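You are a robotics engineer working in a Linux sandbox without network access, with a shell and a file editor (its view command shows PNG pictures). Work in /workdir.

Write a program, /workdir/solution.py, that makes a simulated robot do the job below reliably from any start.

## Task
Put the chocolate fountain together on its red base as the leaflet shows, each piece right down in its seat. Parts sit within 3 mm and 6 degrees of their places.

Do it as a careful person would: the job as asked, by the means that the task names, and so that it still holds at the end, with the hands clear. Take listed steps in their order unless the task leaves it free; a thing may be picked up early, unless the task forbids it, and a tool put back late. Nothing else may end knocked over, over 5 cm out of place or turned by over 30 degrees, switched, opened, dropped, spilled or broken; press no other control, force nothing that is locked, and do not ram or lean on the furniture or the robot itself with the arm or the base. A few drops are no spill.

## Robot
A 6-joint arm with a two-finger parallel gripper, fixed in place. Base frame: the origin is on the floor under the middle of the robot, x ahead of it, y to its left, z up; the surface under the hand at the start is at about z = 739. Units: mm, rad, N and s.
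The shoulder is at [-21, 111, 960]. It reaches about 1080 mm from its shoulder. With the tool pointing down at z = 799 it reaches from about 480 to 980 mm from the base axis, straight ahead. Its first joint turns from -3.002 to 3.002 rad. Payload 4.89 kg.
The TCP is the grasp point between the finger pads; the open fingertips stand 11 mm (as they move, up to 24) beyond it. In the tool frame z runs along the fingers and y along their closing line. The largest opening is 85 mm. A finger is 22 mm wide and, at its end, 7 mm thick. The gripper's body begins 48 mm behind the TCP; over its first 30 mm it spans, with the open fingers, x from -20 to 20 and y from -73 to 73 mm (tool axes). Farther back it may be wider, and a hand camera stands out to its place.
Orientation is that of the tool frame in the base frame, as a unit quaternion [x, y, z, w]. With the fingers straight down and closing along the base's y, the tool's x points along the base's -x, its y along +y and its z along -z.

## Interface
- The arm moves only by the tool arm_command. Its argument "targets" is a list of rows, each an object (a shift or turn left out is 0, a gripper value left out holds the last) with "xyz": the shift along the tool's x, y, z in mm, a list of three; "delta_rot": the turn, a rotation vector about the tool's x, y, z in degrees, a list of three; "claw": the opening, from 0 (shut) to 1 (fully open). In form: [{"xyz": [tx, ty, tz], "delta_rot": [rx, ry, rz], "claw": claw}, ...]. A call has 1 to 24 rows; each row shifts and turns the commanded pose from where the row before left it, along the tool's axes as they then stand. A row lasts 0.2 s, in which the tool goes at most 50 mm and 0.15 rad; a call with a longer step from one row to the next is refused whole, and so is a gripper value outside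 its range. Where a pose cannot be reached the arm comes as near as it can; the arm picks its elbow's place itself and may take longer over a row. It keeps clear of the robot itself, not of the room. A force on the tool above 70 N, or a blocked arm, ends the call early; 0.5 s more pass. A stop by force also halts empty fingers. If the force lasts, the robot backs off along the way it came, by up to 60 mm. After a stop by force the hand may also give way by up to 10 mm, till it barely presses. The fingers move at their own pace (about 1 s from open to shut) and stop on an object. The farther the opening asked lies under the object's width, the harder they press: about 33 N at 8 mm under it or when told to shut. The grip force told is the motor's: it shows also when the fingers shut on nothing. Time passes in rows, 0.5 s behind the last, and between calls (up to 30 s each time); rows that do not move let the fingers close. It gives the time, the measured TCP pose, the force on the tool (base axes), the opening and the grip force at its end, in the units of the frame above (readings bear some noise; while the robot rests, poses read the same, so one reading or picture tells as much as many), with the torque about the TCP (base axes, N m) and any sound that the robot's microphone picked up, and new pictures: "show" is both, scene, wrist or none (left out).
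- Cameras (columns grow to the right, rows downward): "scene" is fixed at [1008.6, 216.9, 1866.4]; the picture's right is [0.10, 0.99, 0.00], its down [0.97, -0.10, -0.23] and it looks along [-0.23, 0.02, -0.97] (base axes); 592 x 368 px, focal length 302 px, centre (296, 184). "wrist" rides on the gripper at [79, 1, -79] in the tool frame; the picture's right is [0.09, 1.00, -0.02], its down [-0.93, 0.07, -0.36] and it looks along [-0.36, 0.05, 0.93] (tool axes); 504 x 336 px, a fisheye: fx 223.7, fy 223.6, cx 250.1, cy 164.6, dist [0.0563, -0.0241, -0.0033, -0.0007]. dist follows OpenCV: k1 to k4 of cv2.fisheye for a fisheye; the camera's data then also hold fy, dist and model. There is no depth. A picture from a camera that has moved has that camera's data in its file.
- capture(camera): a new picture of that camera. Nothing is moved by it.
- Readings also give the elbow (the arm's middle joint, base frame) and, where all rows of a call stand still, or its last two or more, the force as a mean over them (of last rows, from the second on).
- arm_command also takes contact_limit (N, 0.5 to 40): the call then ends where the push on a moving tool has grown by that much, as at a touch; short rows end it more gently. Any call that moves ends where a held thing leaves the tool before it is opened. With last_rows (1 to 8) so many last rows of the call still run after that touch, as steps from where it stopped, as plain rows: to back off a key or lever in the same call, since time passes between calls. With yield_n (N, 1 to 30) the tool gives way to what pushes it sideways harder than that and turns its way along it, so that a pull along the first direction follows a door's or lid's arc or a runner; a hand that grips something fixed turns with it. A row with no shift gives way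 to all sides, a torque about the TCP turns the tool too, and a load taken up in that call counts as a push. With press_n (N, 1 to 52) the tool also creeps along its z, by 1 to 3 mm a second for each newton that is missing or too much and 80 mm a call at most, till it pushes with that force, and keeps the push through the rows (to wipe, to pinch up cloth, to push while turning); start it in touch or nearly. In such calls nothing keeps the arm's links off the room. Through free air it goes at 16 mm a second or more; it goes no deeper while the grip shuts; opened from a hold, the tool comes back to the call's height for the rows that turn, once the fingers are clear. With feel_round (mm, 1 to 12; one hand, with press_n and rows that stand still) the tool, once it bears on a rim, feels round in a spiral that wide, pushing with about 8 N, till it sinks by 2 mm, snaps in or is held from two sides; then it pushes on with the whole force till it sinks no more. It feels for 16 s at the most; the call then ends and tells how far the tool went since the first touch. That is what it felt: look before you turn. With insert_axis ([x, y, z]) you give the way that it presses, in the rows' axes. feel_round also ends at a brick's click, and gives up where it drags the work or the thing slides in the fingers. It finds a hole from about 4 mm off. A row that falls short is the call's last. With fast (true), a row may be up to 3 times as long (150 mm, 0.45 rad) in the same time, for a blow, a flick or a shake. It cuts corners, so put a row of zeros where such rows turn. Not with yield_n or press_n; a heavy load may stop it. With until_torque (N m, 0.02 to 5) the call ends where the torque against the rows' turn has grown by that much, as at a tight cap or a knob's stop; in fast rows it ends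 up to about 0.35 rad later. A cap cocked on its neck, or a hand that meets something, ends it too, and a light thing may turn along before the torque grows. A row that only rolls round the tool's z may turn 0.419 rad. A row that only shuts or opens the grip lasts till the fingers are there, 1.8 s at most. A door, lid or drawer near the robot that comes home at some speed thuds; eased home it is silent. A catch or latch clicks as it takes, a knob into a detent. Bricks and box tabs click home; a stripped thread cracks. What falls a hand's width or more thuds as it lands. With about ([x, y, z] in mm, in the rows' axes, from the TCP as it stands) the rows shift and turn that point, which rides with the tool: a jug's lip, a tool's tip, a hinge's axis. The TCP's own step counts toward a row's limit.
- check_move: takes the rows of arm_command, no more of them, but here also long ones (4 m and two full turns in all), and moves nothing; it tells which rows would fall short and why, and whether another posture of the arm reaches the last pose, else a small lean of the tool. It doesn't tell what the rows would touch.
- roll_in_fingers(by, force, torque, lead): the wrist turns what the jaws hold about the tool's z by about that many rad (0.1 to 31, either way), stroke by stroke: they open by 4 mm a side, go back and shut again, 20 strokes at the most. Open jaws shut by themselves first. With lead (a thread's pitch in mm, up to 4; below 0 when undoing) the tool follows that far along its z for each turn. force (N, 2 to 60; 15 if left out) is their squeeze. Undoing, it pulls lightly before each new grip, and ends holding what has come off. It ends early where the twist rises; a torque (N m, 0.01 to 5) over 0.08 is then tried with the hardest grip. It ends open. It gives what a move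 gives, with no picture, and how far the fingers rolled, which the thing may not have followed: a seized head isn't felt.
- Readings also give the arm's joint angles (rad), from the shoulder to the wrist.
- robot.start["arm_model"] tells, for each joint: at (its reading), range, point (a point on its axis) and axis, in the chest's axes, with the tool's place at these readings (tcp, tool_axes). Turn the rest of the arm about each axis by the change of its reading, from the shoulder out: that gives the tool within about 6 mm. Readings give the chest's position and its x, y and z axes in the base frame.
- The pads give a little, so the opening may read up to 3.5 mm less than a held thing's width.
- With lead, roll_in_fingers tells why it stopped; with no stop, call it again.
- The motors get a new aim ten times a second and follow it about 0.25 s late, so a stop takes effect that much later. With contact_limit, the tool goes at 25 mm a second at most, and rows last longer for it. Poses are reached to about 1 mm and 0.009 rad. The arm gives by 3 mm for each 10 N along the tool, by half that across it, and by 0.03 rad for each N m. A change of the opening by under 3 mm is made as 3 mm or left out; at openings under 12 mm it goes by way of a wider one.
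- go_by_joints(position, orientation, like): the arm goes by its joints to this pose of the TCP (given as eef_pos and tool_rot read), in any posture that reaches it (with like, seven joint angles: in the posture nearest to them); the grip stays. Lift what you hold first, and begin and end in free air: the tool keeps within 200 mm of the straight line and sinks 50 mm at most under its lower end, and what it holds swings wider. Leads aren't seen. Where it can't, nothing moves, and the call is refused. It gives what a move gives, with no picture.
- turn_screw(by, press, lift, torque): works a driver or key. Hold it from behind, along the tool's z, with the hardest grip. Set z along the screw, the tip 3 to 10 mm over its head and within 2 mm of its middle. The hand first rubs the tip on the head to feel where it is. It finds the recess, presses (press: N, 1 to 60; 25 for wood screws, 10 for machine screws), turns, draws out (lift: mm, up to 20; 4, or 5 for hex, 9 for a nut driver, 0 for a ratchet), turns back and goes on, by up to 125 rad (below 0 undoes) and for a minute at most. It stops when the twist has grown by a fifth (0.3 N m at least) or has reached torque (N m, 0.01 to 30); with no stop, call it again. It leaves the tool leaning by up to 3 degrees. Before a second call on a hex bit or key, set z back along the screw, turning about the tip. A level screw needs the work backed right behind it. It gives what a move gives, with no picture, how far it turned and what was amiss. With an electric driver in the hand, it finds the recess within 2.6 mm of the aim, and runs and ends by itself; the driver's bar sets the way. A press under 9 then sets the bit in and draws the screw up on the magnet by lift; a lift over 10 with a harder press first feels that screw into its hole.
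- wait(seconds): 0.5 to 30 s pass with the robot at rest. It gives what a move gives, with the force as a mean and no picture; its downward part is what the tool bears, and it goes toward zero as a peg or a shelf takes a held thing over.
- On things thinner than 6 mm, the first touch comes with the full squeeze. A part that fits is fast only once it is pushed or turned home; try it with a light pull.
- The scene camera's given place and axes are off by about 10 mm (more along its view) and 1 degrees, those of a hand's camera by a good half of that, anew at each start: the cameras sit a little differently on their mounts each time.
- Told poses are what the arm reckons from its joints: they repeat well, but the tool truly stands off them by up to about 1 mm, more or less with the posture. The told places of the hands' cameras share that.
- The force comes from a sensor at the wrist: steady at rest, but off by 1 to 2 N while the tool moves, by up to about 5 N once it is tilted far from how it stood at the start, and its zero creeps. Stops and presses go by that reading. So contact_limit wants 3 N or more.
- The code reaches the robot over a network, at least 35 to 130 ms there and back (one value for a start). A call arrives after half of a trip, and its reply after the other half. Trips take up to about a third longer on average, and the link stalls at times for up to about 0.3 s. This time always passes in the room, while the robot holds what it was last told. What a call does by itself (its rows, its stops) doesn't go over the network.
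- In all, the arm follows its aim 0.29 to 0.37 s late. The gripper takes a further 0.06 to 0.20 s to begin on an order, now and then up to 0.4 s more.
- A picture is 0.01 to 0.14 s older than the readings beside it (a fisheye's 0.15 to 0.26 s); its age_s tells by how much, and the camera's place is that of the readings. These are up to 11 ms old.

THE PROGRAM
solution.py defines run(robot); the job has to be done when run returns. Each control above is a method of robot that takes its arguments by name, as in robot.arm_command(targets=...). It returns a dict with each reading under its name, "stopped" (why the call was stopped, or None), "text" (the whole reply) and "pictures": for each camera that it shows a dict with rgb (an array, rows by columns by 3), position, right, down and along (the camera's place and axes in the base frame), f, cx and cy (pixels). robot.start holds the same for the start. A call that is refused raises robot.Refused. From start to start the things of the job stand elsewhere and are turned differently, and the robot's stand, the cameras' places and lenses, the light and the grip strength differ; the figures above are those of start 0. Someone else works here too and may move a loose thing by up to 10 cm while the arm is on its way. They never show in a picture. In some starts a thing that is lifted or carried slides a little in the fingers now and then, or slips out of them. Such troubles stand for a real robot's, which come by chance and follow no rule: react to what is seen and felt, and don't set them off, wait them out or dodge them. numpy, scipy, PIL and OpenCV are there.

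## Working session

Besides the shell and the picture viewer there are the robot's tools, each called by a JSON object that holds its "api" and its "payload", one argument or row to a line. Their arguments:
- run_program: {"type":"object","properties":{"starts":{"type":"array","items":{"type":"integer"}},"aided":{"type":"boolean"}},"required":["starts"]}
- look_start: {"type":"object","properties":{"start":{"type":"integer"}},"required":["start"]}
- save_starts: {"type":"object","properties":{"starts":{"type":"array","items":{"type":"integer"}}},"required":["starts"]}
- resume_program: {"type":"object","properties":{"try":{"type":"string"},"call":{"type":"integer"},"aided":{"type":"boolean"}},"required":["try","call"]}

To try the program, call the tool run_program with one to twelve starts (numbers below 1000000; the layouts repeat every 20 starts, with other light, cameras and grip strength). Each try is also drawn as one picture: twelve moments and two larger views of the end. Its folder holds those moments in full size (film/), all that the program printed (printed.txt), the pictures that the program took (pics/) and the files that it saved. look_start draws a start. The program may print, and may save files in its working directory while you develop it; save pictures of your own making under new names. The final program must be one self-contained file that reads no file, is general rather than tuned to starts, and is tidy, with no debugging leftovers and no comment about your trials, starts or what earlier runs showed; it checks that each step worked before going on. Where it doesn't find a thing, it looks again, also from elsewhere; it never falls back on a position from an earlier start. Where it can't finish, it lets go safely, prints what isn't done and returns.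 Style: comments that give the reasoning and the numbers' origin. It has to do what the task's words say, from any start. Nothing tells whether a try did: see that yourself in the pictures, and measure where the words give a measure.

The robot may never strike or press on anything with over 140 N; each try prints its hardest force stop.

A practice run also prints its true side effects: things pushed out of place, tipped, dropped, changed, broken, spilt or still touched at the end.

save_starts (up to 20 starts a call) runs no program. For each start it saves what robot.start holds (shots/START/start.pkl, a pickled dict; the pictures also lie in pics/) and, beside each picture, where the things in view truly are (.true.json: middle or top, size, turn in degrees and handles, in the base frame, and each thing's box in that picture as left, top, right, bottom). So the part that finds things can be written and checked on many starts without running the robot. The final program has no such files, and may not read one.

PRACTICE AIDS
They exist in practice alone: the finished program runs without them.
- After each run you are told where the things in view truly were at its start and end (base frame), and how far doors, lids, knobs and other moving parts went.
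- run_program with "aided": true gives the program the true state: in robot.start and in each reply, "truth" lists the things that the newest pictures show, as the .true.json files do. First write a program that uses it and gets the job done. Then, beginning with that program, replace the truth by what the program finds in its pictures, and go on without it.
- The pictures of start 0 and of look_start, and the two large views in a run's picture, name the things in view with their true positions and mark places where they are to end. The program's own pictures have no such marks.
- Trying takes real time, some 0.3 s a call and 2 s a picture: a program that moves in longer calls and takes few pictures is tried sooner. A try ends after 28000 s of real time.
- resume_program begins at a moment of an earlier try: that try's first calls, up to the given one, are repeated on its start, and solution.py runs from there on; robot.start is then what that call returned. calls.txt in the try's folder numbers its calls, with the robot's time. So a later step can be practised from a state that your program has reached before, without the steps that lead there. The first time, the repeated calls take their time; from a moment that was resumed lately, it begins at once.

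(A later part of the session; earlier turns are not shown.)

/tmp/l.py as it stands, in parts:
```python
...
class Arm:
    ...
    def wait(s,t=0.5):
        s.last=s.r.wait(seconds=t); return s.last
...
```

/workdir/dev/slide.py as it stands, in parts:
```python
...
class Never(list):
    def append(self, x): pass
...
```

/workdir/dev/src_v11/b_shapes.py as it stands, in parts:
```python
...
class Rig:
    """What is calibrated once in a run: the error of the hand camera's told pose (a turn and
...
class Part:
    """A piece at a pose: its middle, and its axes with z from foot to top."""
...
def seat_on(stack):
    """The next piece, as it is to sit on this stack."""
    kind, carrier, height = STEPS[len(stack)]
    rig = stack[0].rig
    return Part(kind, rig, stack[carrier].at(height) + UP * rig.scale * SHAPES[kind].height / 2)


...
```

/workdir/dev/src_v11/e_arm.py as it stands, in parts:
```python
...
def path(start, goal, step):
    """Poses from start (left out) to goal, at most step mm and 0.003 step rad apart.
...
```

View /tmp/m.png

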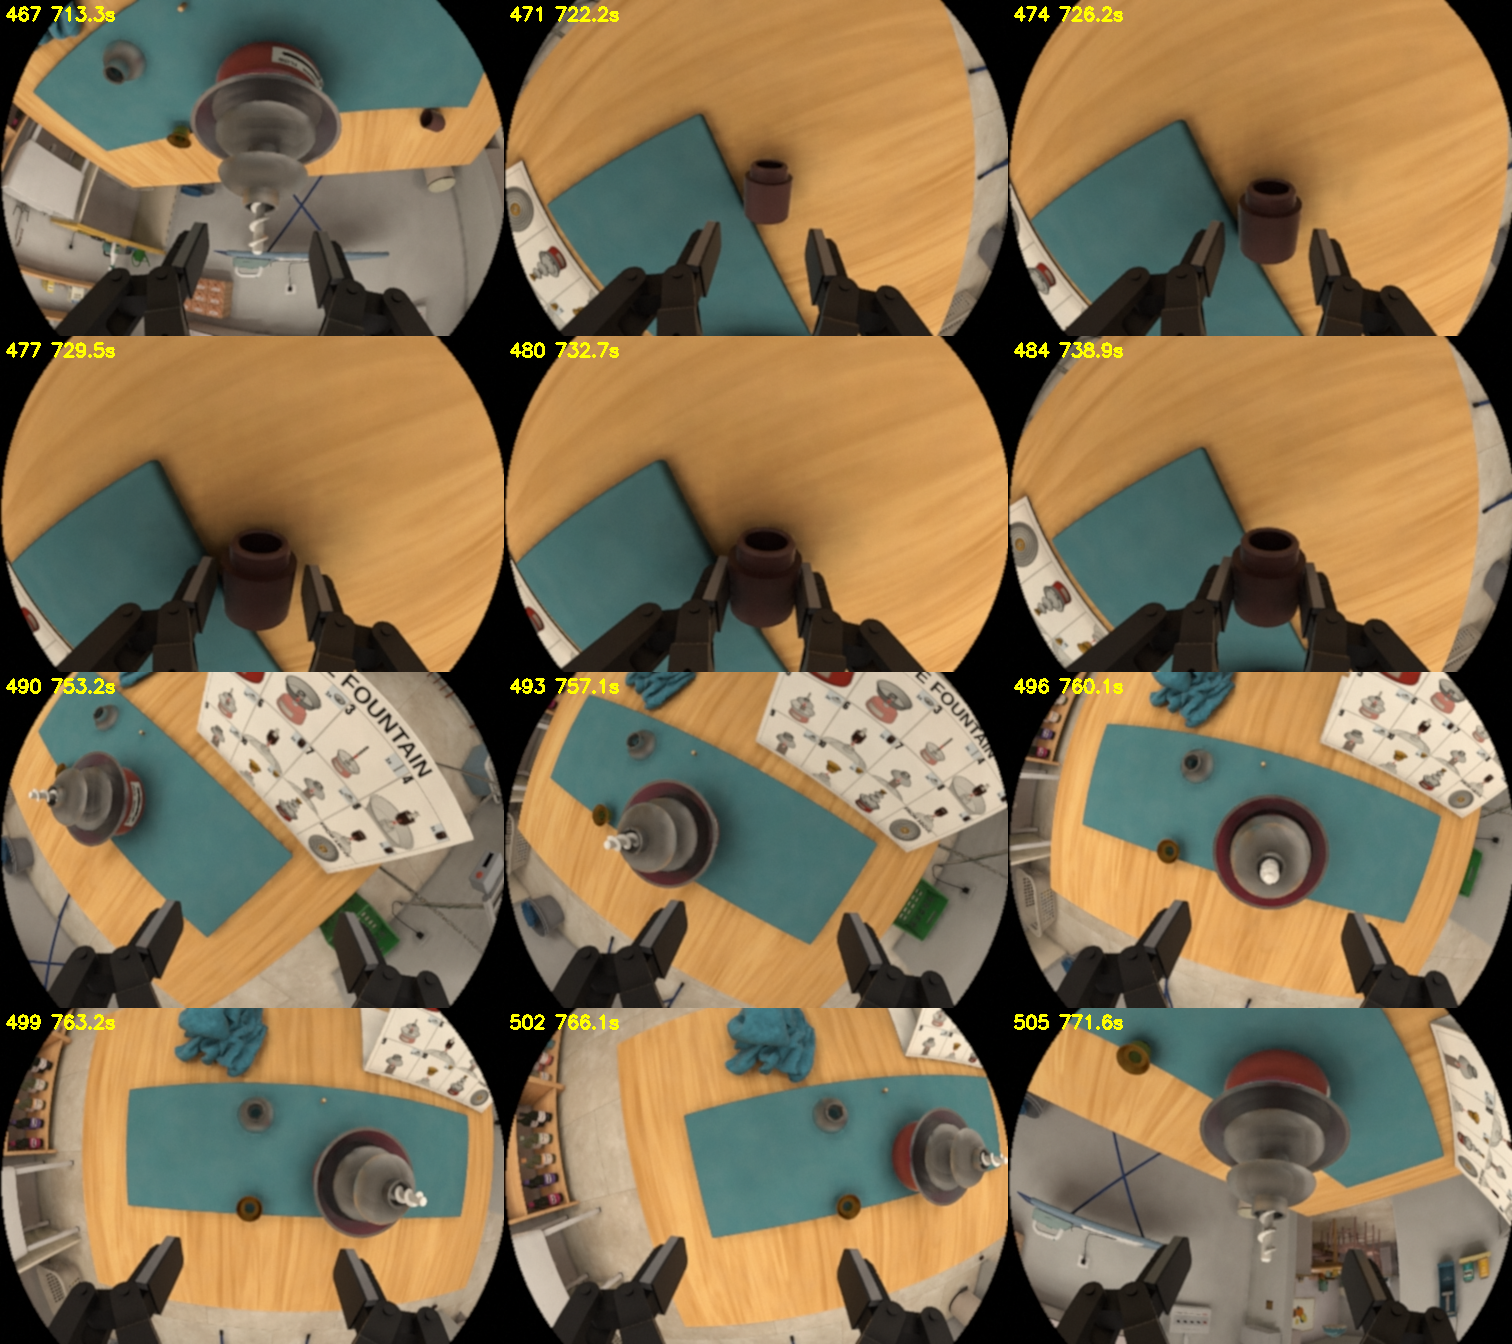

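```bash
cd /workdir && cp solution.py dev/final_v11.py && cat > solution.py <<'P'
import numpy as np
def run(robot):
    r = robot.start
    print(r["text"][:900])
    for i in range(25):
        r = robot.capture(camera="scene")
        t = r.get("truth")
        cols = [x for x in (t if isinstance(t, list) else sum((v for v in t.values() if isinstance(v, list)), [])) if "column" in str(x)]
        print(i, r.get("time"), [x.get("middle") if isinstance(x, dict) else x for x in cols])
        if i > 8: robot.wait(seconds=0.5)
P
```

```text
(no output)
```

{"api": "resume_program", "payload": {
  "try": "038_start62128",
  "call": 485,
  "aided": true
}}

```text
start 62128: the program ran to its end; ended at 762 s after 41 calls; force stops 0; side effects: cf column1 on the floor; picture: runs/039_start62128/film.png
truly, at the start (base frame, mm): fountain motor base middle [716.0, 134.0, 786.0], turned -150.0 degrees; fountain basin middle [616.0, -223.0, 764.0], turned 134.0 degrees; fountain auger middle [574.0, 61.0, 831.0], turned -154.0 degrees; column piece middle [691.0, -43.0, 766.0], turned -40.0 degrees; large fountain tier middle [612.0, 438.0, 763.0], turned -41.0 degrees; column piece middle [898.0, 480.0, 751.0], turned -91.0 degrees; medium fountain tier middle [758.0, 356.0, 763.0], turned -169.0 degrees; column piece middle [840.0, -174.0, 754.0], turned 81.0 degrees; small fountain tier middle [588.0, -59.0, 763.0], turned 3.0 degrees; fountain crown middle [775.0, -71.0, 760.0], turned 75.0 degrees; chocolate fountain leaflet middle [402.0, 396.0, 865.0], turned 84.0 degrees; teal parts board middle [662.0, 73.0, 745.0], turned 88.0 degrees
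truly, at the end (base frame, mm): fountain motor base middle [715.0, 133.0, 786.0], turned -150.0 degrees; fountain basin middle [715.0, 133.0, 823.0], turned -179.0 degrees; fountain auger middle [715.0, 133.0, 900.0], turned -129.0 degrees; large fountain tier middle [715.0, 133.0, 866.0], turned -118.0 degrees; medium fountain tier middle [715.0, 133.0, 920.0], turned -155.0 degrees; small fountain tier middle [588.0, -59.0, 763.0], turned 3.0 degrees; fountain crown middle [775.0, -71.0, 760.0], turned 75.0 degrees; teal parts board middle [662.0, 73.0, 745.0], turned 88.0 degrees; chocolate fountain leaflet middle [402.0, 396.0, 865.0], turned 84.0 degrees
time: 742.1
eef_pos: [816.8, 422.5, 837.6]
tool_rot: [0.747, 0.665, 0.002, -0.004]
ft_force: [0.4, -0.3, -0.2]
torque: [0.04, 0.07, -0.02]
grip_width: 0.0
finger_force: 20.0
joint angles: [0.351, 1.07, 0.0, 0.719, 1.791, 1.562, 2.039]
elbow: [408.2, 135.1, 1164.2]
joints allow a turn about the tool's z of: [0.873, -5.061]
chest position: [0.0, 0.0, 960.0]
chest axes: [[1.0, 0.0, 0.0], [0.0, 1.0, 0.0], [0.0, 0.0, 1.0]]
stopped in row 9: the held thing left the tool; the commanded pose is now the measured one
0 None [None, None, None]
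1 None [None, None, None]
2 None [None, None, None]
3 None [None, None, None]
4 None [None, None]
5 None [None, None]
6 None [None, None]
7 None [None, None, None]
8 None [None, None, None]
9 None [None, None, None]
10 None [None, None]
11 None [None, None]
12 None [None, None]
13 None [None, None]
14 None [None, None]
15 None [None, None]
16 None [None, None]
17 None [None, None]
18 None [None, None]
19 None [None, None]
20 None [None, None]
21 None [None, None]
22 None [None, None]
23 None [None, None]
24 None [None, None]
```

```bash
cd /workdir && cp dev/final_v11.py solution.py && python3 - <<'P'
import cv2,numpy as np,glob,os,json
d='runs/039_start62128'
fs=sorted(glob.glob(d+'/pics/*scene.png'),key=lambda f:int(os.path.basename(f).split('_')[0]))
caps=[l.split()[1] for l in open(d+'/calls.txt') if 'capture' in l][-25:]
print(len(fs),caps)
ims=[]
for f,t in zip(fs[-25:],caps):
    im=cv2.resize(cv2.imread(f)[60:260,200:560],None,fx=1.1,fy=1.1); cv2.putText(im,t,(5,20),0,0.6,(0,255,255),2); ims.append(im)
ims=ims[0:10:2]+ims[10:21]
cv2.imwrite('/tmp/m.png',np.vstack([np.hstack(ims[i:i+4]) for i in range(0,16,4)]))
P
```

```text
25 ['742.2', '742.3', '742.4', '742.5', '742.6', '742.7', '742.8', '742.9', '743.0', '743.2', '744.4', '745.6', '746.8', '748.0', '749.2', '750.4', '751.6', '752.8', '754.0', '755.2', '756.4', '757.8', '759.0', '760.1', '761.3']
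```

View /tmp/m.png

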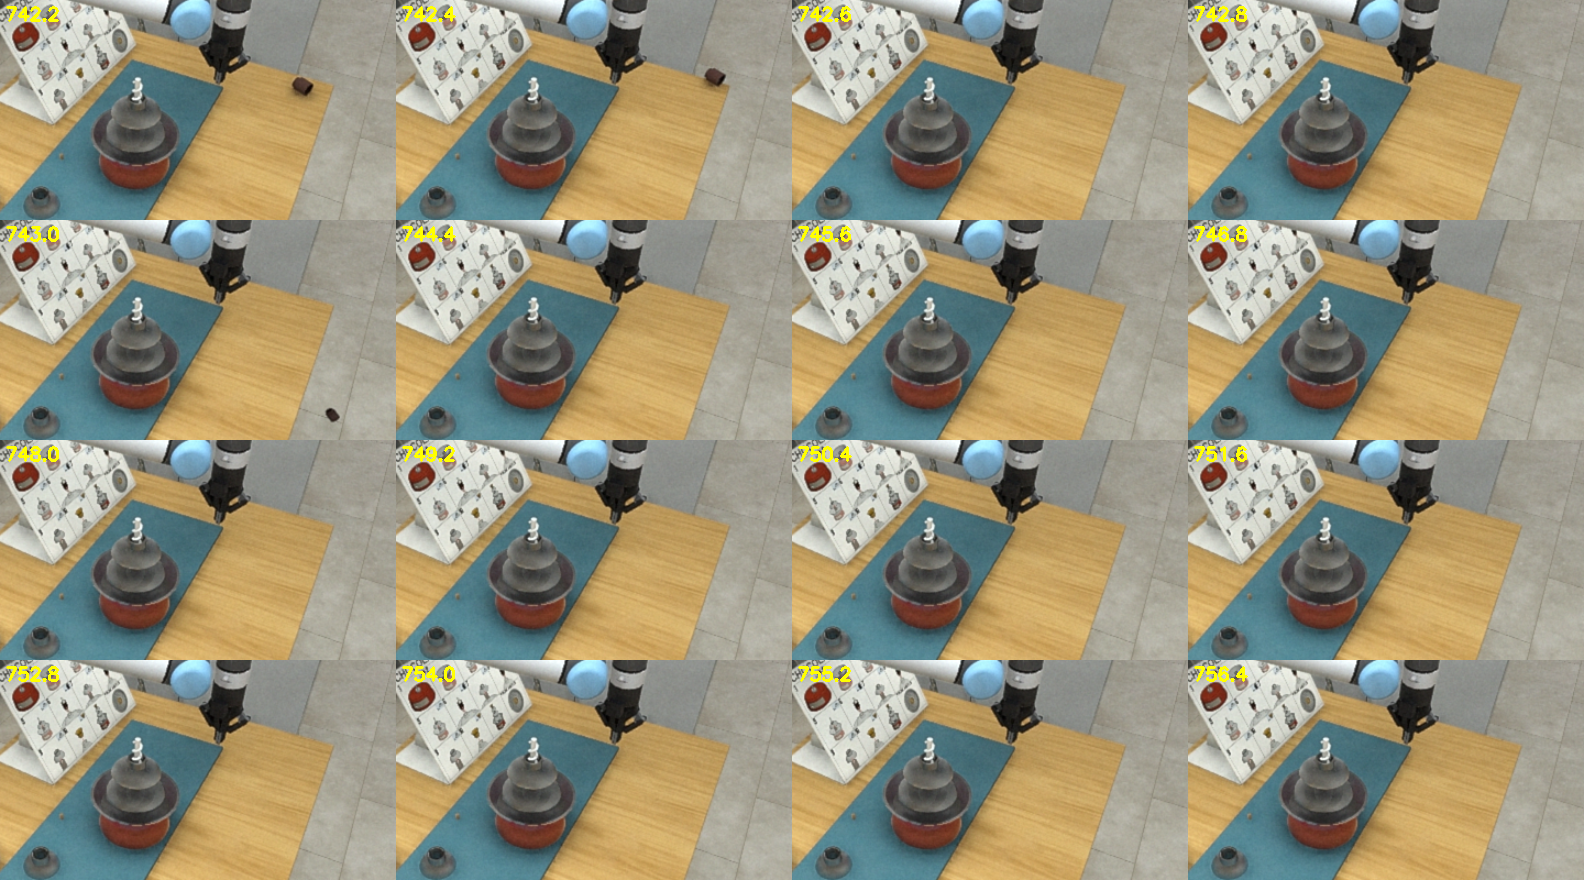

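```bash
cd /workdir && md5sum solution.py
```

```text
6b7b2f2b0dcabbe590bd168215fe4698  solution.py
```

{"api": "run_program", "payload": {
  "starts": [64172,65195,66217,67238,68244,69267,70289,71313]
}}

```text
start 64172: the program ran to its end; ended at 816 s after 549 calls; force stops 0; side effects: none; picture: runs/040_start64172/film.png
truly, at the start (base frame, mm): fountain motor base middle [636.0, 428.0, 803.0], turned 56.0 degrees; fountain basin middle [631.0, 37.0, 780.0], turned -142.0 degrees; fountain auger middle [509.0, 334.0, 847.0], turned -86.0 degrees; column piece middle [688.0, 258.0, 782.0], turned -73.0 degrees; large fountain tier middle [502.0, 575.0, 779.0], turned -163.0 degrees; column piece middle [633.0, 819.0, 782.0], turned 132.0 degrees; medium fountain tier middle [655.0, 655.0, 779.0], turned -11.0 degrees; column piece middle [749.0, 127.0, 782.0], turned 31.0 degrees; small fountain tier middle [616.0, 210.0, 779.0], turned -151.0 degrees; fountain crown middle [853.0, 49.0, 764.0], turned 21.0 degrees; chocolate fountain leaflet middle [252.0, 635.0, 881.0], turned 102.0 degrees
truly, at the end (base frame, mm): fountain motor base middle [636.0, 428.0, 803.0], turned 56.0 degrees; fountain basin middle [636.0, 428.0, 839.0], turned -162.0 degrees; large fountain tier middle [635.0, 428.0, 882.0], turned -76.0 degrees; medium fountain tier middle [636.0, 428.0, 937.0], turned 113.0 degrees; column piece middle [636.0, 428.0, 968.0], turned 11.0 degrees; small fountain tier middle [636.0, 428.0, 991.0], turned 177.0 degrees; fountain crown middle [636.0, 429.0, 1016.0], turned 66.0 degrees; teal parts board middle [603.0, 373.0, 761.0], turned 103.0 degrees; chocolate fountain leaflet middle [252.0, 635.0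, 881.0], turned 102.0 degrees; teal t-shirt middle [394.0, 72.0, 781.0], its own corners (two of the hem, then the upper outer ends) [[366.0, 75.0, 781.0], [398.0, 37.0, 749.0], [402.0, 137.0, 749.0], [470.0, -24.0, 749.0]], the middle of its top edge [447.0, 63.0, 749.0], 18% lying open
Trouble: the medium tier slipped out of the fingers.
Trouble: the medium tier slipped out of the fingers.
The fountain is put together; each piece was felt and seen to sit in its seat.

start 65195: the program ran to its end; ended at 791 s after 505 calls; force stops 0; side effects: none; picture: runs/040_start65195/film.png
truly, at the start (base frame, mm): fountain motor base middle [811.0, 173.0, 790.0], turned 81.0 degrees; fountain basin middle [753.0, -234.0, 767.0], turned 82.0 degrees; fountain auger middle [660.0, 119.0, 834.0], turned 8.0 degrees; column piece middle [830.0, 28.0, 769.0], turned 108.0 degrees; large fountain tier middle [629.0, 417.0, 766.0], turned 124.0 degrees; column piece middle [737.0, 527.0, 769.0], turned -37.0 degrees; medium fountain tier middle [826.0, 440.0, 766.0], turned -137.0 degrees; column piece middle [894.0, -50.0, 769.0], turned -142.0 degrees; small fountain tier middle [667.0, -40.0, 766.0], turned -176.0 degrees; fountain crown middle [902.0, -296.0, 763.0], turned -92.0 degrees; teal t-shirt middle [489.0, -147.0, 769.0], its own corners (two of the hem, then the upper outer ends) [[462.0, -140.0, 769.0], [488.0, -182.0, 737.0], [507.0, -84.0, 737.0], [551.0, -253.0, 737.0]], the middle of its top edge [540.0, -164.0, 737.0], 18% lying open
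truly, at the end (base frame, mm): fountain motor base middle [811.0, 173.0, 790.0], turned 81.0 degrees; fountain basin middle [811.0, 172.0, 826.0], turned 128.0 degrees; large fountain tier middle [811.0, 172.0, 869.0], turned 40.0 degrees; medium fountain tier middle [811.0, 172.0, 923.0], turned -139.0 degrees; column piece middle [811.0, 172.0, 954.0], turned -179.0 degrees; small fountain tier middle [811.0, 172.0, 977.0], turned -69.0 degrees; fountain crown middle [811.0, 172.0, 1002.0], turned -46.0 degrees; teal parts board middle [754.0, 114.0, 749.0], turned 96.0 degrees; chocolate fountain leaflet middle [437.0, 324.0, 868.0], turned 96.0 degrees
Trouble: the column piece slipped out of the fingers.
The fountain is put together; each piece was felt and seen to sit in its seat.

start 66217: the program ran to its end; ended at 765 s after 485 calls; force stops 0; side effects: none; picture: runs/040_start66217/film.png
truly, at the start (base frame, mm): fountain motor base middle [815.0, 235.0, 799.0], turned -49.0 degrees; fountain basin middle [744.0, -73.0, 776.0], turned -23.0 degrees; fountain auger middle [650.0, 218.0, 843.0], turned 132.0 degrees; column piece middle [812.0, 86.0, 778.0], turned 175.0 degrees; large fountain tier middle [629.0, 553.0, 775.0], turned 117.0 degrees; column piece middle [763.0, 570.0, 778.0], turned 77.0 degrees; medium fountain tier middle [867.0, 662.0, 770.0], turned 87.0 degrees; column piece middle [903.0, -49.0, 778.0], turned -146.0 degrees; small fountain tier middle [656.0, 73.0, 775.0], turned -145.0 degrees; fountain crown middle [962.0, -200.0, 761.0], turned 70.0 degrees; teal parts board middle [746.0, 213.0, 758.0], turned 96.0 degrees; chocolate fountain leaflet middle [435.0, 542.0, 878.0], turned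 98.0 degrees; teal t-shirt middle [495.0, -4.0, 778.0], its own corners (two of the hem, then the upper outer ends) [[468.0, 4.0, 778.0], [494.0, -38.0, 746.0], [513.0, 60.0, 746.0], [556.0, -110.0, 746.0]], the middle of its top edge [546.0, -21.0, 746.0], 18% lying open
truly, at the end (base frame, mm): fountain motor base middle [815.0, 235.0, 799.0], turned -49.0 degrees; fountain basin middle [815.0, 235.0, 835.0], turned 15.0 degrees; large fountain tier middle [815.0, 236.0, 878.0], turned 29.0 degrees; medium fountain tier middle [815.0, 236.0, 931.0], turned -60.0 degrees; column piece middle [815.0, 236.0, 962.0], turned -141.0 degrees; small fountain tier middle [815.0, 236.0, 985.0], turned -30.0 degrees; fountain crown middle [815.0, 236.0, 1010.0], turned 114.0 degrees; teal parts board middle [746.0, 213.0, 758.0], turned 96.0 degrees; teal t-shirt middle [495.0, -4.0, 778.0], its own corners (two of the hem, then the upper outer ends) [[468.0, 4.0, 778.0], [494.0, -38.0, 746.0], [513.0, 60.0, 746.0], [556.0, -110.0, 746.0]], the middle of its top edge [546.0, -21.0, 746.0], 18% lying open; chocolate fountain leaflet middle [441.0, 545.0, 878.0], turned 99.0 degrees
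The fountain is put together; each piece was felt and seen to sit in its seat.

start 67238: the program ran to its end; ended at 684 s after 455 calls; force stops 0; side effects: none; picture: runs/040_start67238/film.png
truly, at the start (base frame, mm): fountain motor base middle [661.0, 344.0, 785.0], turned 156.0 degrees; fountain basin middle [633.0, 23.0, 762.0], turned -84.0 degrees; fountain auger middle [512.0, 320.0, 828.0], turned 82.0 degrees; column piece middle [739.0, 173.0, 764.0], turned -161.0 degrees; large fountain tier middle [468.0, 634.0, 761.0], turned 12.0 degrees; column piece middle [628.0, 757.0, 764.0], turned 84.0 degrees; medium fountain tier middle [688.0, 549.0, 761.0], turned -110.0 degrees; column piece middle [786.0, 74.0, 764.0], turned -85.0 degrees; small fountain tier middle [559.0, 184.0, 761.0], turned 178.0 degrees; fountain crown middle [872.0, -65.0, 747.0], turned -105.0 degrees; teal t-shirt middle [400.0, 56.0, 764.0], its own corners (two of the hem, then the upper outer ends) [[372.0, 59.0, 765.0], [404.0, 22.0, 732.0], [408.0, 121.0, 732.0], [476.0, -39.0, 732.0]], the middle of its top edge [453.0, 47.0, 733.0], 18% lying open
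truly, at the end (base frame, mm): fountain motor base middle [661.0, 344.0, 785.0], turned 156.0 degrees; fountain basin middle [661.0, 344.0, 821.0], turned -14.0 degrees; large fountain tier middle [661.0, 344.0, 863.0], turned -63.0 degrees; medium fountain tier middle [661.0, 343.0, 916.0], turned -63.0 degrees; column piece middle [661.0, 343.0, 946.0], turned -18.0 degrees; small fountain tier middle [661.0, 343.0, 969.0], turned 65.0 degrees; fountain crown middle [661.0, 343.0, 993.0], turned -58.0 degrees; teal parts board middle [607.0, 328.0, 744.0], turned 104.0 degrees; chocolate fountain leaflet middle [267.0, 558.0, 864.0], turned 102.0 degrees; teal t-shirt middle [400.0, 56.0, 764.0], its own corners (two of the hem, then the upper outer ends) [[372.0, 59.0, 765.0], [404.0, 22.0, 732.0], [408.0, 121.0, 732.0], [476.0, -39.0, 732.0]], the middle of its top edge [453.0, 47.0, 733.0], 18% lying open
The fountain is put together; each piece was felt and seen to sit in its seat.

start 68244: the program ran to its end; ended at 737 s after 488 calls; force stops 0; side effects: none; picture: runs/040_start68244/film.png
truly, at the start (base frame, mm): fountain motor base middle [670.0, -126.0, 792.0], turned 148.0 degrees; fountain basin middle [541.0, -418.0, 771.0], turned 125.0 degrees; fountain auger middle [531.0, -103.0, 834.0], turned 135.0 degrees; column piece middle [667.0, -279.0, 772.0], turned -99.0 degrees; large fountain tier middle [629.0, 105.0, 770.0], turned -19.0 degrees; column piece middle [869.0, 282.0, 759.0], turned 162.0 degrees; medium fountain tier middle [843.0, 48.0, 766.0], turned 153.0 degrees; column piece middle [746.0, -360.0, 761.0], turned 171.0 degrees; small fountain tier middle [522.0, -254.0, 770.0], turned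 35.0 degrees; fountain crown middle [697.0, -579.0, 756.0], turned -61.0 degrees; chocolate fountain leaflet middle [453.0, 242.0, 873.0], turned 76.0 degrees
truly, at the end (base frame, mm): fountain motor base middle [670.0, -126.0, 792.0], turned 148.0 degrees; fountain basin middle [670.0, -126.0, 827.0], turned 150.0 degrees; large fountain tier middle [670.0, -126.0, 867.0], turned 65.0 degrees; medium fountain tier middle [670.0, -126.0, 918.0], turned 169.0 degrees; column piece middle [670.0, -126.0, 947.0], turned 143.0 degrees; small fountain tier middle [670.0, -126.0, 969.0], turned -84.0 degrees; fountain crown middle [669.0, -125.0, 993.0], turned -14.0 degrees; teal parts board middle [635.0, -144.0, 753.0], turned 76.0 degrees; chocolate fountain leaflet middle [453.0, 242.0, 873.0], turned 76.0 degrees; teal t-shirt middle [324.0, -285.0, 774.0], its own corners (two of the hem, then the upper outer ends) [[301.0, -269.0, 774.0], [312.0, -318.0, 742.0], [363.0, -232.0, 742.0], [347.0, -406.0, 742.0]], the middle of its top edge [367.0, -318.0, 742.0], 18% lying open
The fountain is put together; each piece was felt and seen to sit in its seat.

start 69267: the program ran to its end; ended at 685 s after 452 calls; force stops 0; side effects: none; picture: runs/040_start69267/film.png
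truly, at the start (base frame, mm): fountain motor base middle [743.0, 106.0, 798.0], turned 104.0 degrees; fountain basin middle [621.0, -266.0, 776.0], turned -151.0 degrees; fountain auger middle [551.0, 64.0, 842.0], turned 90.0 degrees; column piece middle [776.0, -113.0, 778.0], turned -40.0 degrees; large fountain tier middle [568.0, 343.0, 775.0], turned 76.0 degrees; column piece middle [843.0, 414.0, 766.0], turned 160.0 degrees; medium fountain tier middle [828.0, 291.0, 770.0], turned -141.0 degrees; column piece middle [806.0, -257.0, 767.0], turned 3.0 degrees; small fountain tier middle [574.0, -83.0, 775.0], turned 150.0 degrees; fountain crown middle [864.0, -178.0, 760.0], turned -118.0 degrees; teal t-shirt middle [392.0, -146.0, 777.0], its own corners (two of the hem, then the upper outer ends) [[365.0, -136.0, 778.0], [387.0, -181.0, 746.0], [416.0, -85.0, 745.0], [441.0, -258.0, 745.0]], the middle of its top edge [440.0, -168.0, 746.0], 18% lying open; teal parts board middle [653.0, 63.0, 758.0], turned 90.0 degrees
truly, at the end (base frame, mm): fountain motor base middle [743.0, 106.0, 798.0], turned 104.0 degrees; fountain basin middle [742.0, 106.0, 834.0], turned -101.0 degrees; large fountain tier middle [743.0, 106.0, 876.0], turned -10.0 degrees; medium fountain tier middle [743.0, 106.0, 929.0], turned -124.0 degrees; column piece middle [743.0, 106.0, 959.0], turned 45.0 degrees; small fountain tier middle [743.0, 106.0, 982.0], turned -117.0 degrees; fountain crown middle [742.0, 106.0, 1007.0], turned -82.0 degrees; teal parts board middle [653.0, 63.0, 758.0], turned 90.0 degrees; chocolate fountain leaflet middle [386.0, 409.0, 877.0], turned 89.0 degrees
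The fountain is put together; each piece was felt and seen to sit in its seat.

start 70289: the program ran to its end; ended at 689 s after 453 calls; force stops 0; side effects: none; picture: runs/040_start70289/film.png
truly, at the start (base frame, mm): fountain motor base middle [659.0, 293.0, 799.0], turned 83.0 degrees; fountain basin middle [671.0, -100.0, 777.0], turned 138.0 degrees; fountain auger middle [518.0, 248.0, 843.0], turned 97.0 degrees; column piece middle [692.0, 135.0, 779.0], turned 9.0 degrees; large fountain tier middle [464.0, 577.0, 776.0], turned 123.0 degrees; column piece middle [645.0, 644.0, 779.0], turned -26.0 degrees; medium fountain tier middle [742.0, 512.0, 771.0], turned 179.0 degrees; column piece middle [831.0, 51.0, 767.0], turned -27.0 degrees; small fountain tier middle [591.0, 39.0, 776.0], turned -19.0 degrees; fountain crown middle [849.0, -41.0, 762.0], turned -151.0 degrees; teal t-shirt middle [408.0, 5.0, 779.0], its own corners (two of the hem, then the upper outer ends) [[379.0, 10.0, 780.0], [411.0, -29.0, 747.0], [418.0, 71.0, 747.0], [481.0, -92.0, 747.0]], the middle of its top edge [460.0, -5.0, 748.0], 18% lying open; teal parts board middle [622.0, 255.0, 759.0], turned 104.0 degrees
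truly, at the end (base frame, mm): fountain motor base middle [659.0, 293.0, 799.0], turned 83.0 degrees; fountain basin middle [658.0, 293.0, 835.0], turned -153.0 degrees; large fountain tier middle [659.0, 293.0, 877.0], turned 46.0 degrees; medium fountain tier middle [659.0, 293.0, 929.0], turned -135.0 degrees; column piece middle [659.0, 293.0, 959.0], turned 23.0 degrees; small fountain tier middle [659.0, 293.0, 982.0], turned 15.0 degrees; fountain crown middle [659.0, 293.0, 1006.0], turned -109.0 degrees; teal parts board middle [622.0, 255.0, 759.0], turned 104.0 degrees; teal t-shirt middle [408.0, 5.0, 779.0], its own corners (two of the hem, then the upper outer ends) [[379.0, 10.0, 780.0], [411.0, -29.0, 747.0], [418.0, 71.0, 747.0], [481.0, -92.0, 747.0]], the middle of its top edge [460.0, -5.0, 748.0], 18% lying open; chocolate fountain leaflet middle [268.0, 559.0, 879.0], turned 101.0 degrees
The fountain is put together; each piece was felt and seen to sit in its seat.

start 71313: the program ran to its end; ended at 692 s after 445 calls; force stops 0; side effects: none; picture: runs/040_start71313/film.png
truly, at the start (base frame, mm): fountain motor base middle [736.0, -35.0, 794.0], turned 83.0 degrees; fountain basin middle [613.0, -319.0, 772.0], turned -40.0 degrees; fountain auger middle [579.0, 24.0, 836.0], turned 50.0 degrees; column piece middle [695.0, -201.0, 774.0], turned 118.0 degrees; large fountain tier middle [698.0, 353.0, 771.0], turned -63.0 degrees; column piece middle [851.0, 303.0, 774.0], turned 117.0 degrees; medium fountain tier middle [779.0, 155.0, 771.0], turned -2.0 degrees; column piece middle [803.0, -229.0, 763.0], turned 115.0 degrees; small fountain tier middle [576.0, -149.0, 771.0], turned -127.0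 degrees; fountain crown middle [799.0, -317.0, 757.0], turned 135.0 degrees; chocolate fountain leaflet middle [457.0, 319.0, 875.0], turned 81.0 degrees; teal parts board middle [677.0, -13.0, 755.0], turned 80.0 degrees
truly, at the end (base frame, mm): fountain motor base middle [736.0, -35.0, 794.0], turned 83.0 degrees; fountain basin middle [736.0, -36.0, 828.0], turned 3.0 degrees; large fountain tier middle [736.0, -36.0, 869.0], turned -139.0 degrees; medium fountain tier middle [735.0, -36.0, 920.0], turned 43.0 degrees; column piece middle [736.0, -36.0, 949.0], turned 114.0 degrees; small fountain tier middle [736.0, -36.0, 971.0], turned 127.0 degrees; fountain crown middle [735.0, -36.0, 994.0], turned 170.0 degrees; teal parts board middle [676.0, -13.0, 755.0], turned 80.0 degrees; chocolate fountain leaflet middle [457.0, 319.0, 875.0], turned 81.0 degrees; teal t-shirt middle [377.0, -177.0, 775.0], its own corners (two of the hem, then the upper outer ends) [[352.0, -162.0, 776.0], [367.0, -210.0, 743.0], [411.0, -121.0, 743.0], [407.0, -295.0, 743.0]], the middle of its top edge [421.0, -206.0, 744.0], 18% lying open
The fountain is put together; each piece was felt and seen to sit in its seat.
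```

{"api": "run_program", "payload": {
  "starts": [72330,73354,74376,75399]
}}

```text
start 72330: the program ran to its end; ended at 724 s after 488 calls; force stops 0; side effects: none; picture: runs/041_start72330/film.png
truly, at the start (base frame, mm): fountain motor base middle [683.0, 160.0, 800.0], turned -62.0 degrees; fountain basin middle [674.0, -166.0, 778.0], turned -131.0 degrees; fountain auger middle [556.0, 145.0, 843.0], turned -77.0 degrees; column piece middle [795.0, 23.0, 780.0], turned -106.0 degrees; large fountain tier middle [556.0, 437.0, 777.0], turned -153.0 degrees; column piece middle [643.0, 533.0, 780.0], turned -89.0 degrees; medium fountain tier middle [730.0, 386.0, 777.0], turned 69.0 degrees; column piece middle [870.0, -26.0, 769.0], turned -11.0 degrees; small fountain tier middle [668.0, -26.0, 777.0], turned -96.0 degrees; fountain crown middle [863.0, -137.0, 763.0], turned 48.0 degrees; chocolate fountain leaflet middle [359.0, 473.0, 880.0], turned 98.0 degrees; teal parts board middle [665.0, 137.0, 761.0], turned 96.0 degrees; teal t-shirt middle [415.0, -102.0, 781.0], its own corners (two of the hem, then the upper outer ends) [[387.0, -94.0, 781.0], [414.0, -136.0, 749.0], [432.0, -38.0, 749.0], [477.0, -207.0, 749.0]], the middle of its top edge [466.0, -118.0, 749.0], 18% lying open
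truly, at the end (base frame, mm): fountain motor base middle [683.0, 160.0, 800.0], turned -62.0 degrees; fountain basin middle [684.0, 160.0, 835.0], turned -102.0 degrees; fountain auger middle [683.0, 159.0, 909.0], turned -64.0 degrees; large fountain tier middle [684.0, 159.0, 876.0], turned 118.0 degrees; medium fountain tier middle [683.0, 160.0, 928.0], turned 82.0 degrees; column piece middle [684.0, 160.0, 958.0], turned 4.0 degrees; small fountain tier middle [684.0, 160.0, 980.0], turned -125.0 degrees; fountain crown middle [684.0, 160.0, 1004.0], turned 87.0 degrees; teal parts board middle [665.0, 137.0, 761.0], turned 96.0 degrees; chocolate fountain leaflet middle [359.0, 473.0, 880.0], turned 98.0 degrees; teal t-shirt middle [415.0, -102.0, 781.0], its own corners (two of the hem, then the upper outer ends) [[387.0, -94.0, 781.0], [414.0, -136.0, 749.0], [432.0, -38.0, 749.0], [477.0, -207.0, 749.0]], the middle of its top edge [466.0, -118.0, 749.0], 18% lying open
Trouble: the basin slipped out of the fingers.
The fountain is put together; each piece was felt and seen to sit in its seat.

start 73354: the program ran to its end; ended at 775 s after 494 calls; force stops 0; side effects: none; picture: runs/041_start73354/film.png
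truly, at the start (base frame, mm): fountain motor base middle [650.0, -34.0, 795.0], turned 79.0 degrees; fountain basin middle [551.0, -326.0, 773.0], turned -103.0 degrees; fountain auger middle [531.0, -6.0, 837.0], turned 120.0 degrees; column piece middle [677.0, -176.0, 775.0], turned -157.0 degrees; large fountain tier middle [613.0, 288.0, 772.0], turned -122.0 degrees; column piece middle [726.0, 349.0, 775.0], turned 148.0 degrees; medium fountain tier middle [847.0, 111.0, 761.0], turned -10.0 degrees; column piece middle [710.0, -336.0, 775.0], turned -108.0 degrees; small fountain tier middle [516.0, -173.0, 772.0], turned -73.0 degrees; fountain crown middle [737.0, -433.0, 758.0], turned -123.0 degrees; chocolate fountain leaflet middle [408.0, 249.0, 876.0], turned 81.0 degrees
truly, at the end (base frame, mm): fountain motor base middle [650.0, -34.0, 795.0], turned 79.0 degrees; fountain basin middle [650.0, -33.0, 830.0], turned 23.0 degrees; large fountain tier middle [651.0, -33.0, 870.0], turned 148.0 degrees; medium fountain tier middle [651.0, -33.0, 922.0], turned 39.0 degrees; column piece middle [651.0, -33.0, 951.0], turned -129.0 degrees; small fountain tier middle [651.0, -33.0, 973.0], turned 169.0 degrees; fountain crown middle [651.0, -33.0, 997.0], turned -77.0 degrees; teal parts board middle [633.0, -32.0, 756.0], turned 83.0 degrees; chocolate fountain leaflet middle [408.0, 249.0, 876.0], turned 81.0 degrees; teal t-shirt middle [347.0, -220.0, 776.0], its own corners (two of the hem, then the upper outer ends) [[322.0, -207.0, 777.0], [338.0, -254.0, 744.0], [379.0, -163.0, 744.0], [382.0, -337.0, 744.0]], the middle of its top edge [393.0, -248.0, 745.0], 18% lying open
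Trouble: the column piece does not lie as it was seen before.
The fountain is put together; each piece was felt and seen to sit in its seat.

start 74376: the program ran to its end; ended at 1020 s after 661 calls; force stops 0; side effects: none; picture: runs/041_start74376/film.png
truly, at the start (base frame, mm): fountain motor base middle [713.0, 115.0, 793.0], turned 179.0 degrees; fountain basin middle [609.0, -348.0, 772.0], turned -164.0 degrees; fountain auger middle [536.0, 30.0, 835.0], turned -166.0 degrees; column piece middle [708.0, -117.0, 774.0], turned -19.0 degrees; large fountain tier middle [610.0, 423.0, 771.0], turned 156.0 degrees; column piece middle [785.0, 477.0, 762.0], turned -20.0 degrees; medium fountain tier middle [846.0, 307.0, 760.0], turned -85.0 degrees; column piece middle [759.0, -157.0, 774.0], turned 144.0 degrees; small fountain tier middle [587.0, -189.0, 771.0], turned 156.0 degrees; fountain crown middle [794.0, -346.0, 757.0], turned 165.0 degrees; chocolate fountain leaflet middle [392.0, 370.0, 875.0], turned 90.0 degrees
truly, at the end (base frame, mm): fountain motor base middle [713.0, 115.0, 793.0], turned 179.0 degrees; fountain basin middle [713.0, 115.0, 828.0], turned -107.0 degrees; large fountain tier middle [713.0, 116.0, 868.0], turned 83.0 degrees; column piece middle [713.0, 116.0, 948.0], turned -96.0 degrees; medium fountain tier middle [714.0, 116.0, 919.0], turned 47.0 degrees; small fountain tier middle [713.0, 116.0, 970.0], turned -97.0 degrees; fountain crown middle [713.0, 115.0, 994.0], turned -148.0 degrees; teal parts board middle [649.0, 29.0, 755.0], turned 88.0 degrees; chocolate fountain leaflet middle [392.0, 370.0, 875.0], turned 90.0 degrees
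Trouble: the column piece does not lie as it was seen before.
Trouble: the column piece slipped out of the fingers.
Trouble: the medium tier slipped out of the fingers.
Trouble: the column piece slipped out of the fingers.
The fountain is put together; each piece was felt and seen to sit in its seat.

start 75399: the program ran to its end; ended at 672 s after 445 calls; force stops 0; side effects: none; picture: runs/041_start75399/film.png
truly, at the start (base frame, mm): fountain motor base middle [735.0, 129.0, 790.0], turned 107.0 degrees; fountain basin middle [638.0, -167.0, 769.0], turned 41.0 degrees; fountain auger middle [570.0, 102.0, 832.0], turned 159.0 degrees; column piece middle [740.0, -72.0, 771.0], turned 89.0 degrees; large fountain tier middle [581.0, 334.0, 768.0], turned -95.0 degrees; column piece middle [803.0, 577.0, 759.0], turned 169.0 degrees; medium fountain tier middle [782.0, 303.0, 768.0], turned 68.0 degrees; column piece middle [872.0, -143.0, 759.0], turned -157.0 degrees; small fountain tier middle [582.0, -28.0, 768.0], turned 116.0 degrees; fountain crown middle [872.0, -13.0, 754.0], turned 67.0 degrees; teal t-shirt middle [417.0, -85.0, 772.0], its own corners (two of the hem, then the upper outer ends) [[390.0, -76.0, 773.0], [414.0, -119.0, 740.0], [439.0, -22.0, 740.0], [472.0, -194.0, 740.0]], the middle of its top edge [467.0, -104.0, 741.0], 18% lying open
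truly, at the end (base frame, mm): fountain motor base middle [735.0, 129.0, 790.0], turned 107.0 degrees; fountain basin middle [735.0, 130.0, 824.0], turned 36.0 degrees; large fountain tier middle [735.0, 130.0, 864.0], turned -163.0 degrees; medium fountain tier middle [734.0, 130.0, 915.0], turned 116.0 degrees; column piece middle [734.0, 129.0, 944.0], turned -122.0 degrees; small fountain tier middle [734.0, 129.0, 965.0], turned -6.0 degrees; fountain crown middle [735.0, 129.0, 988.0], turned 49.0 degrees; teal parts board middle [677.0, 115.0, 752.0], turned 91.0 degrees; teal t-shirt middle [417.0, -85.0, 772.0], its own corners (two of the hem, then the upper outer ends) [[390.0, -76.0, 773.0], [414.0, -119.0, 740.0], [439.0, -22.0, 740.0], [472.0, -194.0, 740.0]], the middle of its top edge [467.0, -104.0, 741.0], 18% lying open; chocolate fountain leaflet middle [380.0, 472.0, 872.0], turned 92.0 degrees
The fountain is put together; each piece was felt and seen to sit in its seat.
```

View /workdir/runs/040_start64172/film.png

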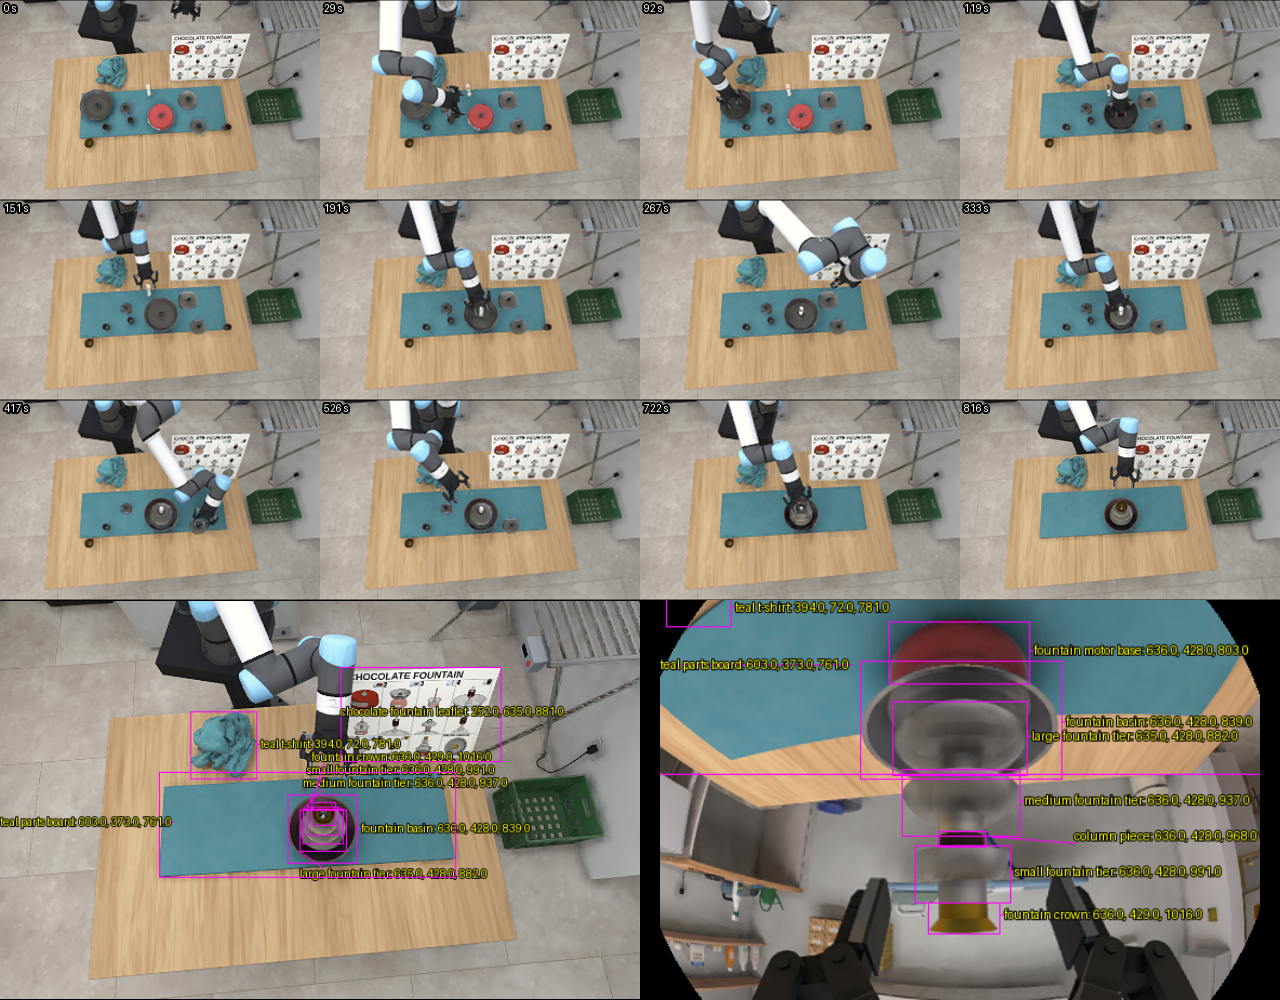

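```bash
cd /workdir && python3 - <<'P'
import numpy as np, solution as S
# true middles at the end: base, basin, large, medium, top column, small, crown
T={56000:[(770,209,790),(771,209,825),(771,210,865),(770,209,916),(770,209,945),(771,209,967),(770,210,991)],
57021:[(754,208,796),(754,207,832),(754,207,874),(754,207,926),(754,207,956),(754,207,979),(754,207,1004)],
58042:[(804,48,800),(803,47,835),(803,47,876),(803,48,927),(803,48,956),(803,48,978),(803,48,1002)],
59063:[(807,-108,798),(807,-108,832),(807,-107,872),(806,-108,923),(806,-108,952),(806,-108,974),(805,-108,998)],
60085:[(751,-104,795),(751,-104,830),(751,-104,871),(751,-104,923),(751,-104,952),(750,-104,975),(750,-104,998)],
61106:[(820,104,785),(820,103,820),(820,103,860),(820,103,910),(820,103,939),(820,104,961),(820,103,985)],
63151:[(869,-63,792),(869,-64,827),(869,-63,869),(869,-64,921),(869,-64,950),(869,-64,973),(869,-64,997)],
64172:[(636,428,803),(636,428,839),(635,428,882),(636,428,937),(636,428,968),(636,428,991),(636,429,1016)],
65195:[(811,173,790),(811,172,826),(811,172,869),(811,172,923),(811,172,954),(811,172,977),(811,172,1002)],
66217:[(815,235,799),(815,235,835),(815,236,878),(815,236,931),(815,236,962),(815,236,985),(815,236,1010)],
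67238:[(661,344,785),(661,344,821),(661,344,863),(661,343,916),(661,343,946),(661,343,969),(661,343,993)],
68244:[(670,-126,792),(670,-126,827),(670,-126,867),(670,-126,918),(670,-126,947),(670,-126,969),(669,-125,993)],
69267:[(743,106,798),(742,106,834),(743,106,876),(743,106,929),(743,106,959),(743,106,982),(742,106,1007)],
70289:[(659,293,799),(658,293,835),(659,293,877),(659,293,929),(659,293,959),(659,293,982),(659,293,1006)],
71313:[(736,-35,794),(736,-36,828),(736,-36,869),(735,-36,920),(736,-36,949),(736,-36,971),(735,-36,994)],
72330:[(683,160,800),(684,160,835),(684,159,876),(683,160,928),(684,160,958),(684,160,980),(684,160,1004)],
73354:[(650,-34,795),(650,-33,830),(651,-33,870),(651,-33,922),(651,-33,951),(651,-33,973),(651,-33,997)],
74376:[(713,115,793),(713,115,828),(713,116,868),(714,116,919),(713,116,948),(713,116,970),(713,115,994)],
75399:[(735,129,790),(735,130,824),(735,130,864),(734,130,915),(734,129,944),(734,129,965),(735,129,988)]}
st=[S.Part('base',S.Rig(),(0,0,0))]
while len(st)<10: st.append(S.seat_on(st))
nom=np.array([st[i].middle[2] for i in (0,1,4,6,7,8,9)])
worst=np.zeros(2)
for k,v in T.items():
    v=np.array(v,float)-v[0]; s=v[:,2]@nom/(nom@nom)
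    worst=np.maximum(worst,(np.hypot(v[:,0],v[:,1]).max(),abs(v[:,2]-s*nom).max()))
print(len(T),'worst sideways / height residual (mm):',worst.round(1))
P
cat runs/038*/printed.txt runs/040*/printed.txt runs/041*/printed.txt | sort | uniq -c | sort -rn; grep -l slipped runs/038*/printed.txt runs/04[01]*/printed.txt | wc -l
cmp solution.py runs/041_start75399/solution.py && echo identical; grep -c -i "DBG\|pickle\|open(" solution.py; rm -rf __pycache__
```

```text
19 worst sideways / height residual (mm): [2. 1.]
     19 The fountain is put together; each piece was felt and seen to sit in its seat.
     10 Trouble: the column piece does not lie as it was seen before.
      5 Trouble: the column piece slipped out of the fingers.
      5 Trouble: the column piece is not to be seen.
      3 Trouble: the medium tier slipped out of the fingers.
      3 Trouble: the crown slipped out of the fingers.
      1 Trouble: the small tier slipped out of the fingers.
      1 Trouble: the large tier does not lie as it was seen before.
      1 Trouble: the crown does not lie as it was seen before.
      1 Trouble: the column piece is not right down in its seat.
      1 Trouble: the basin slipped out of the fingers.
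      1 Not done: putting on the column piece, putting on the small tier, putting on the crown, the last check.
7
identical
0
```

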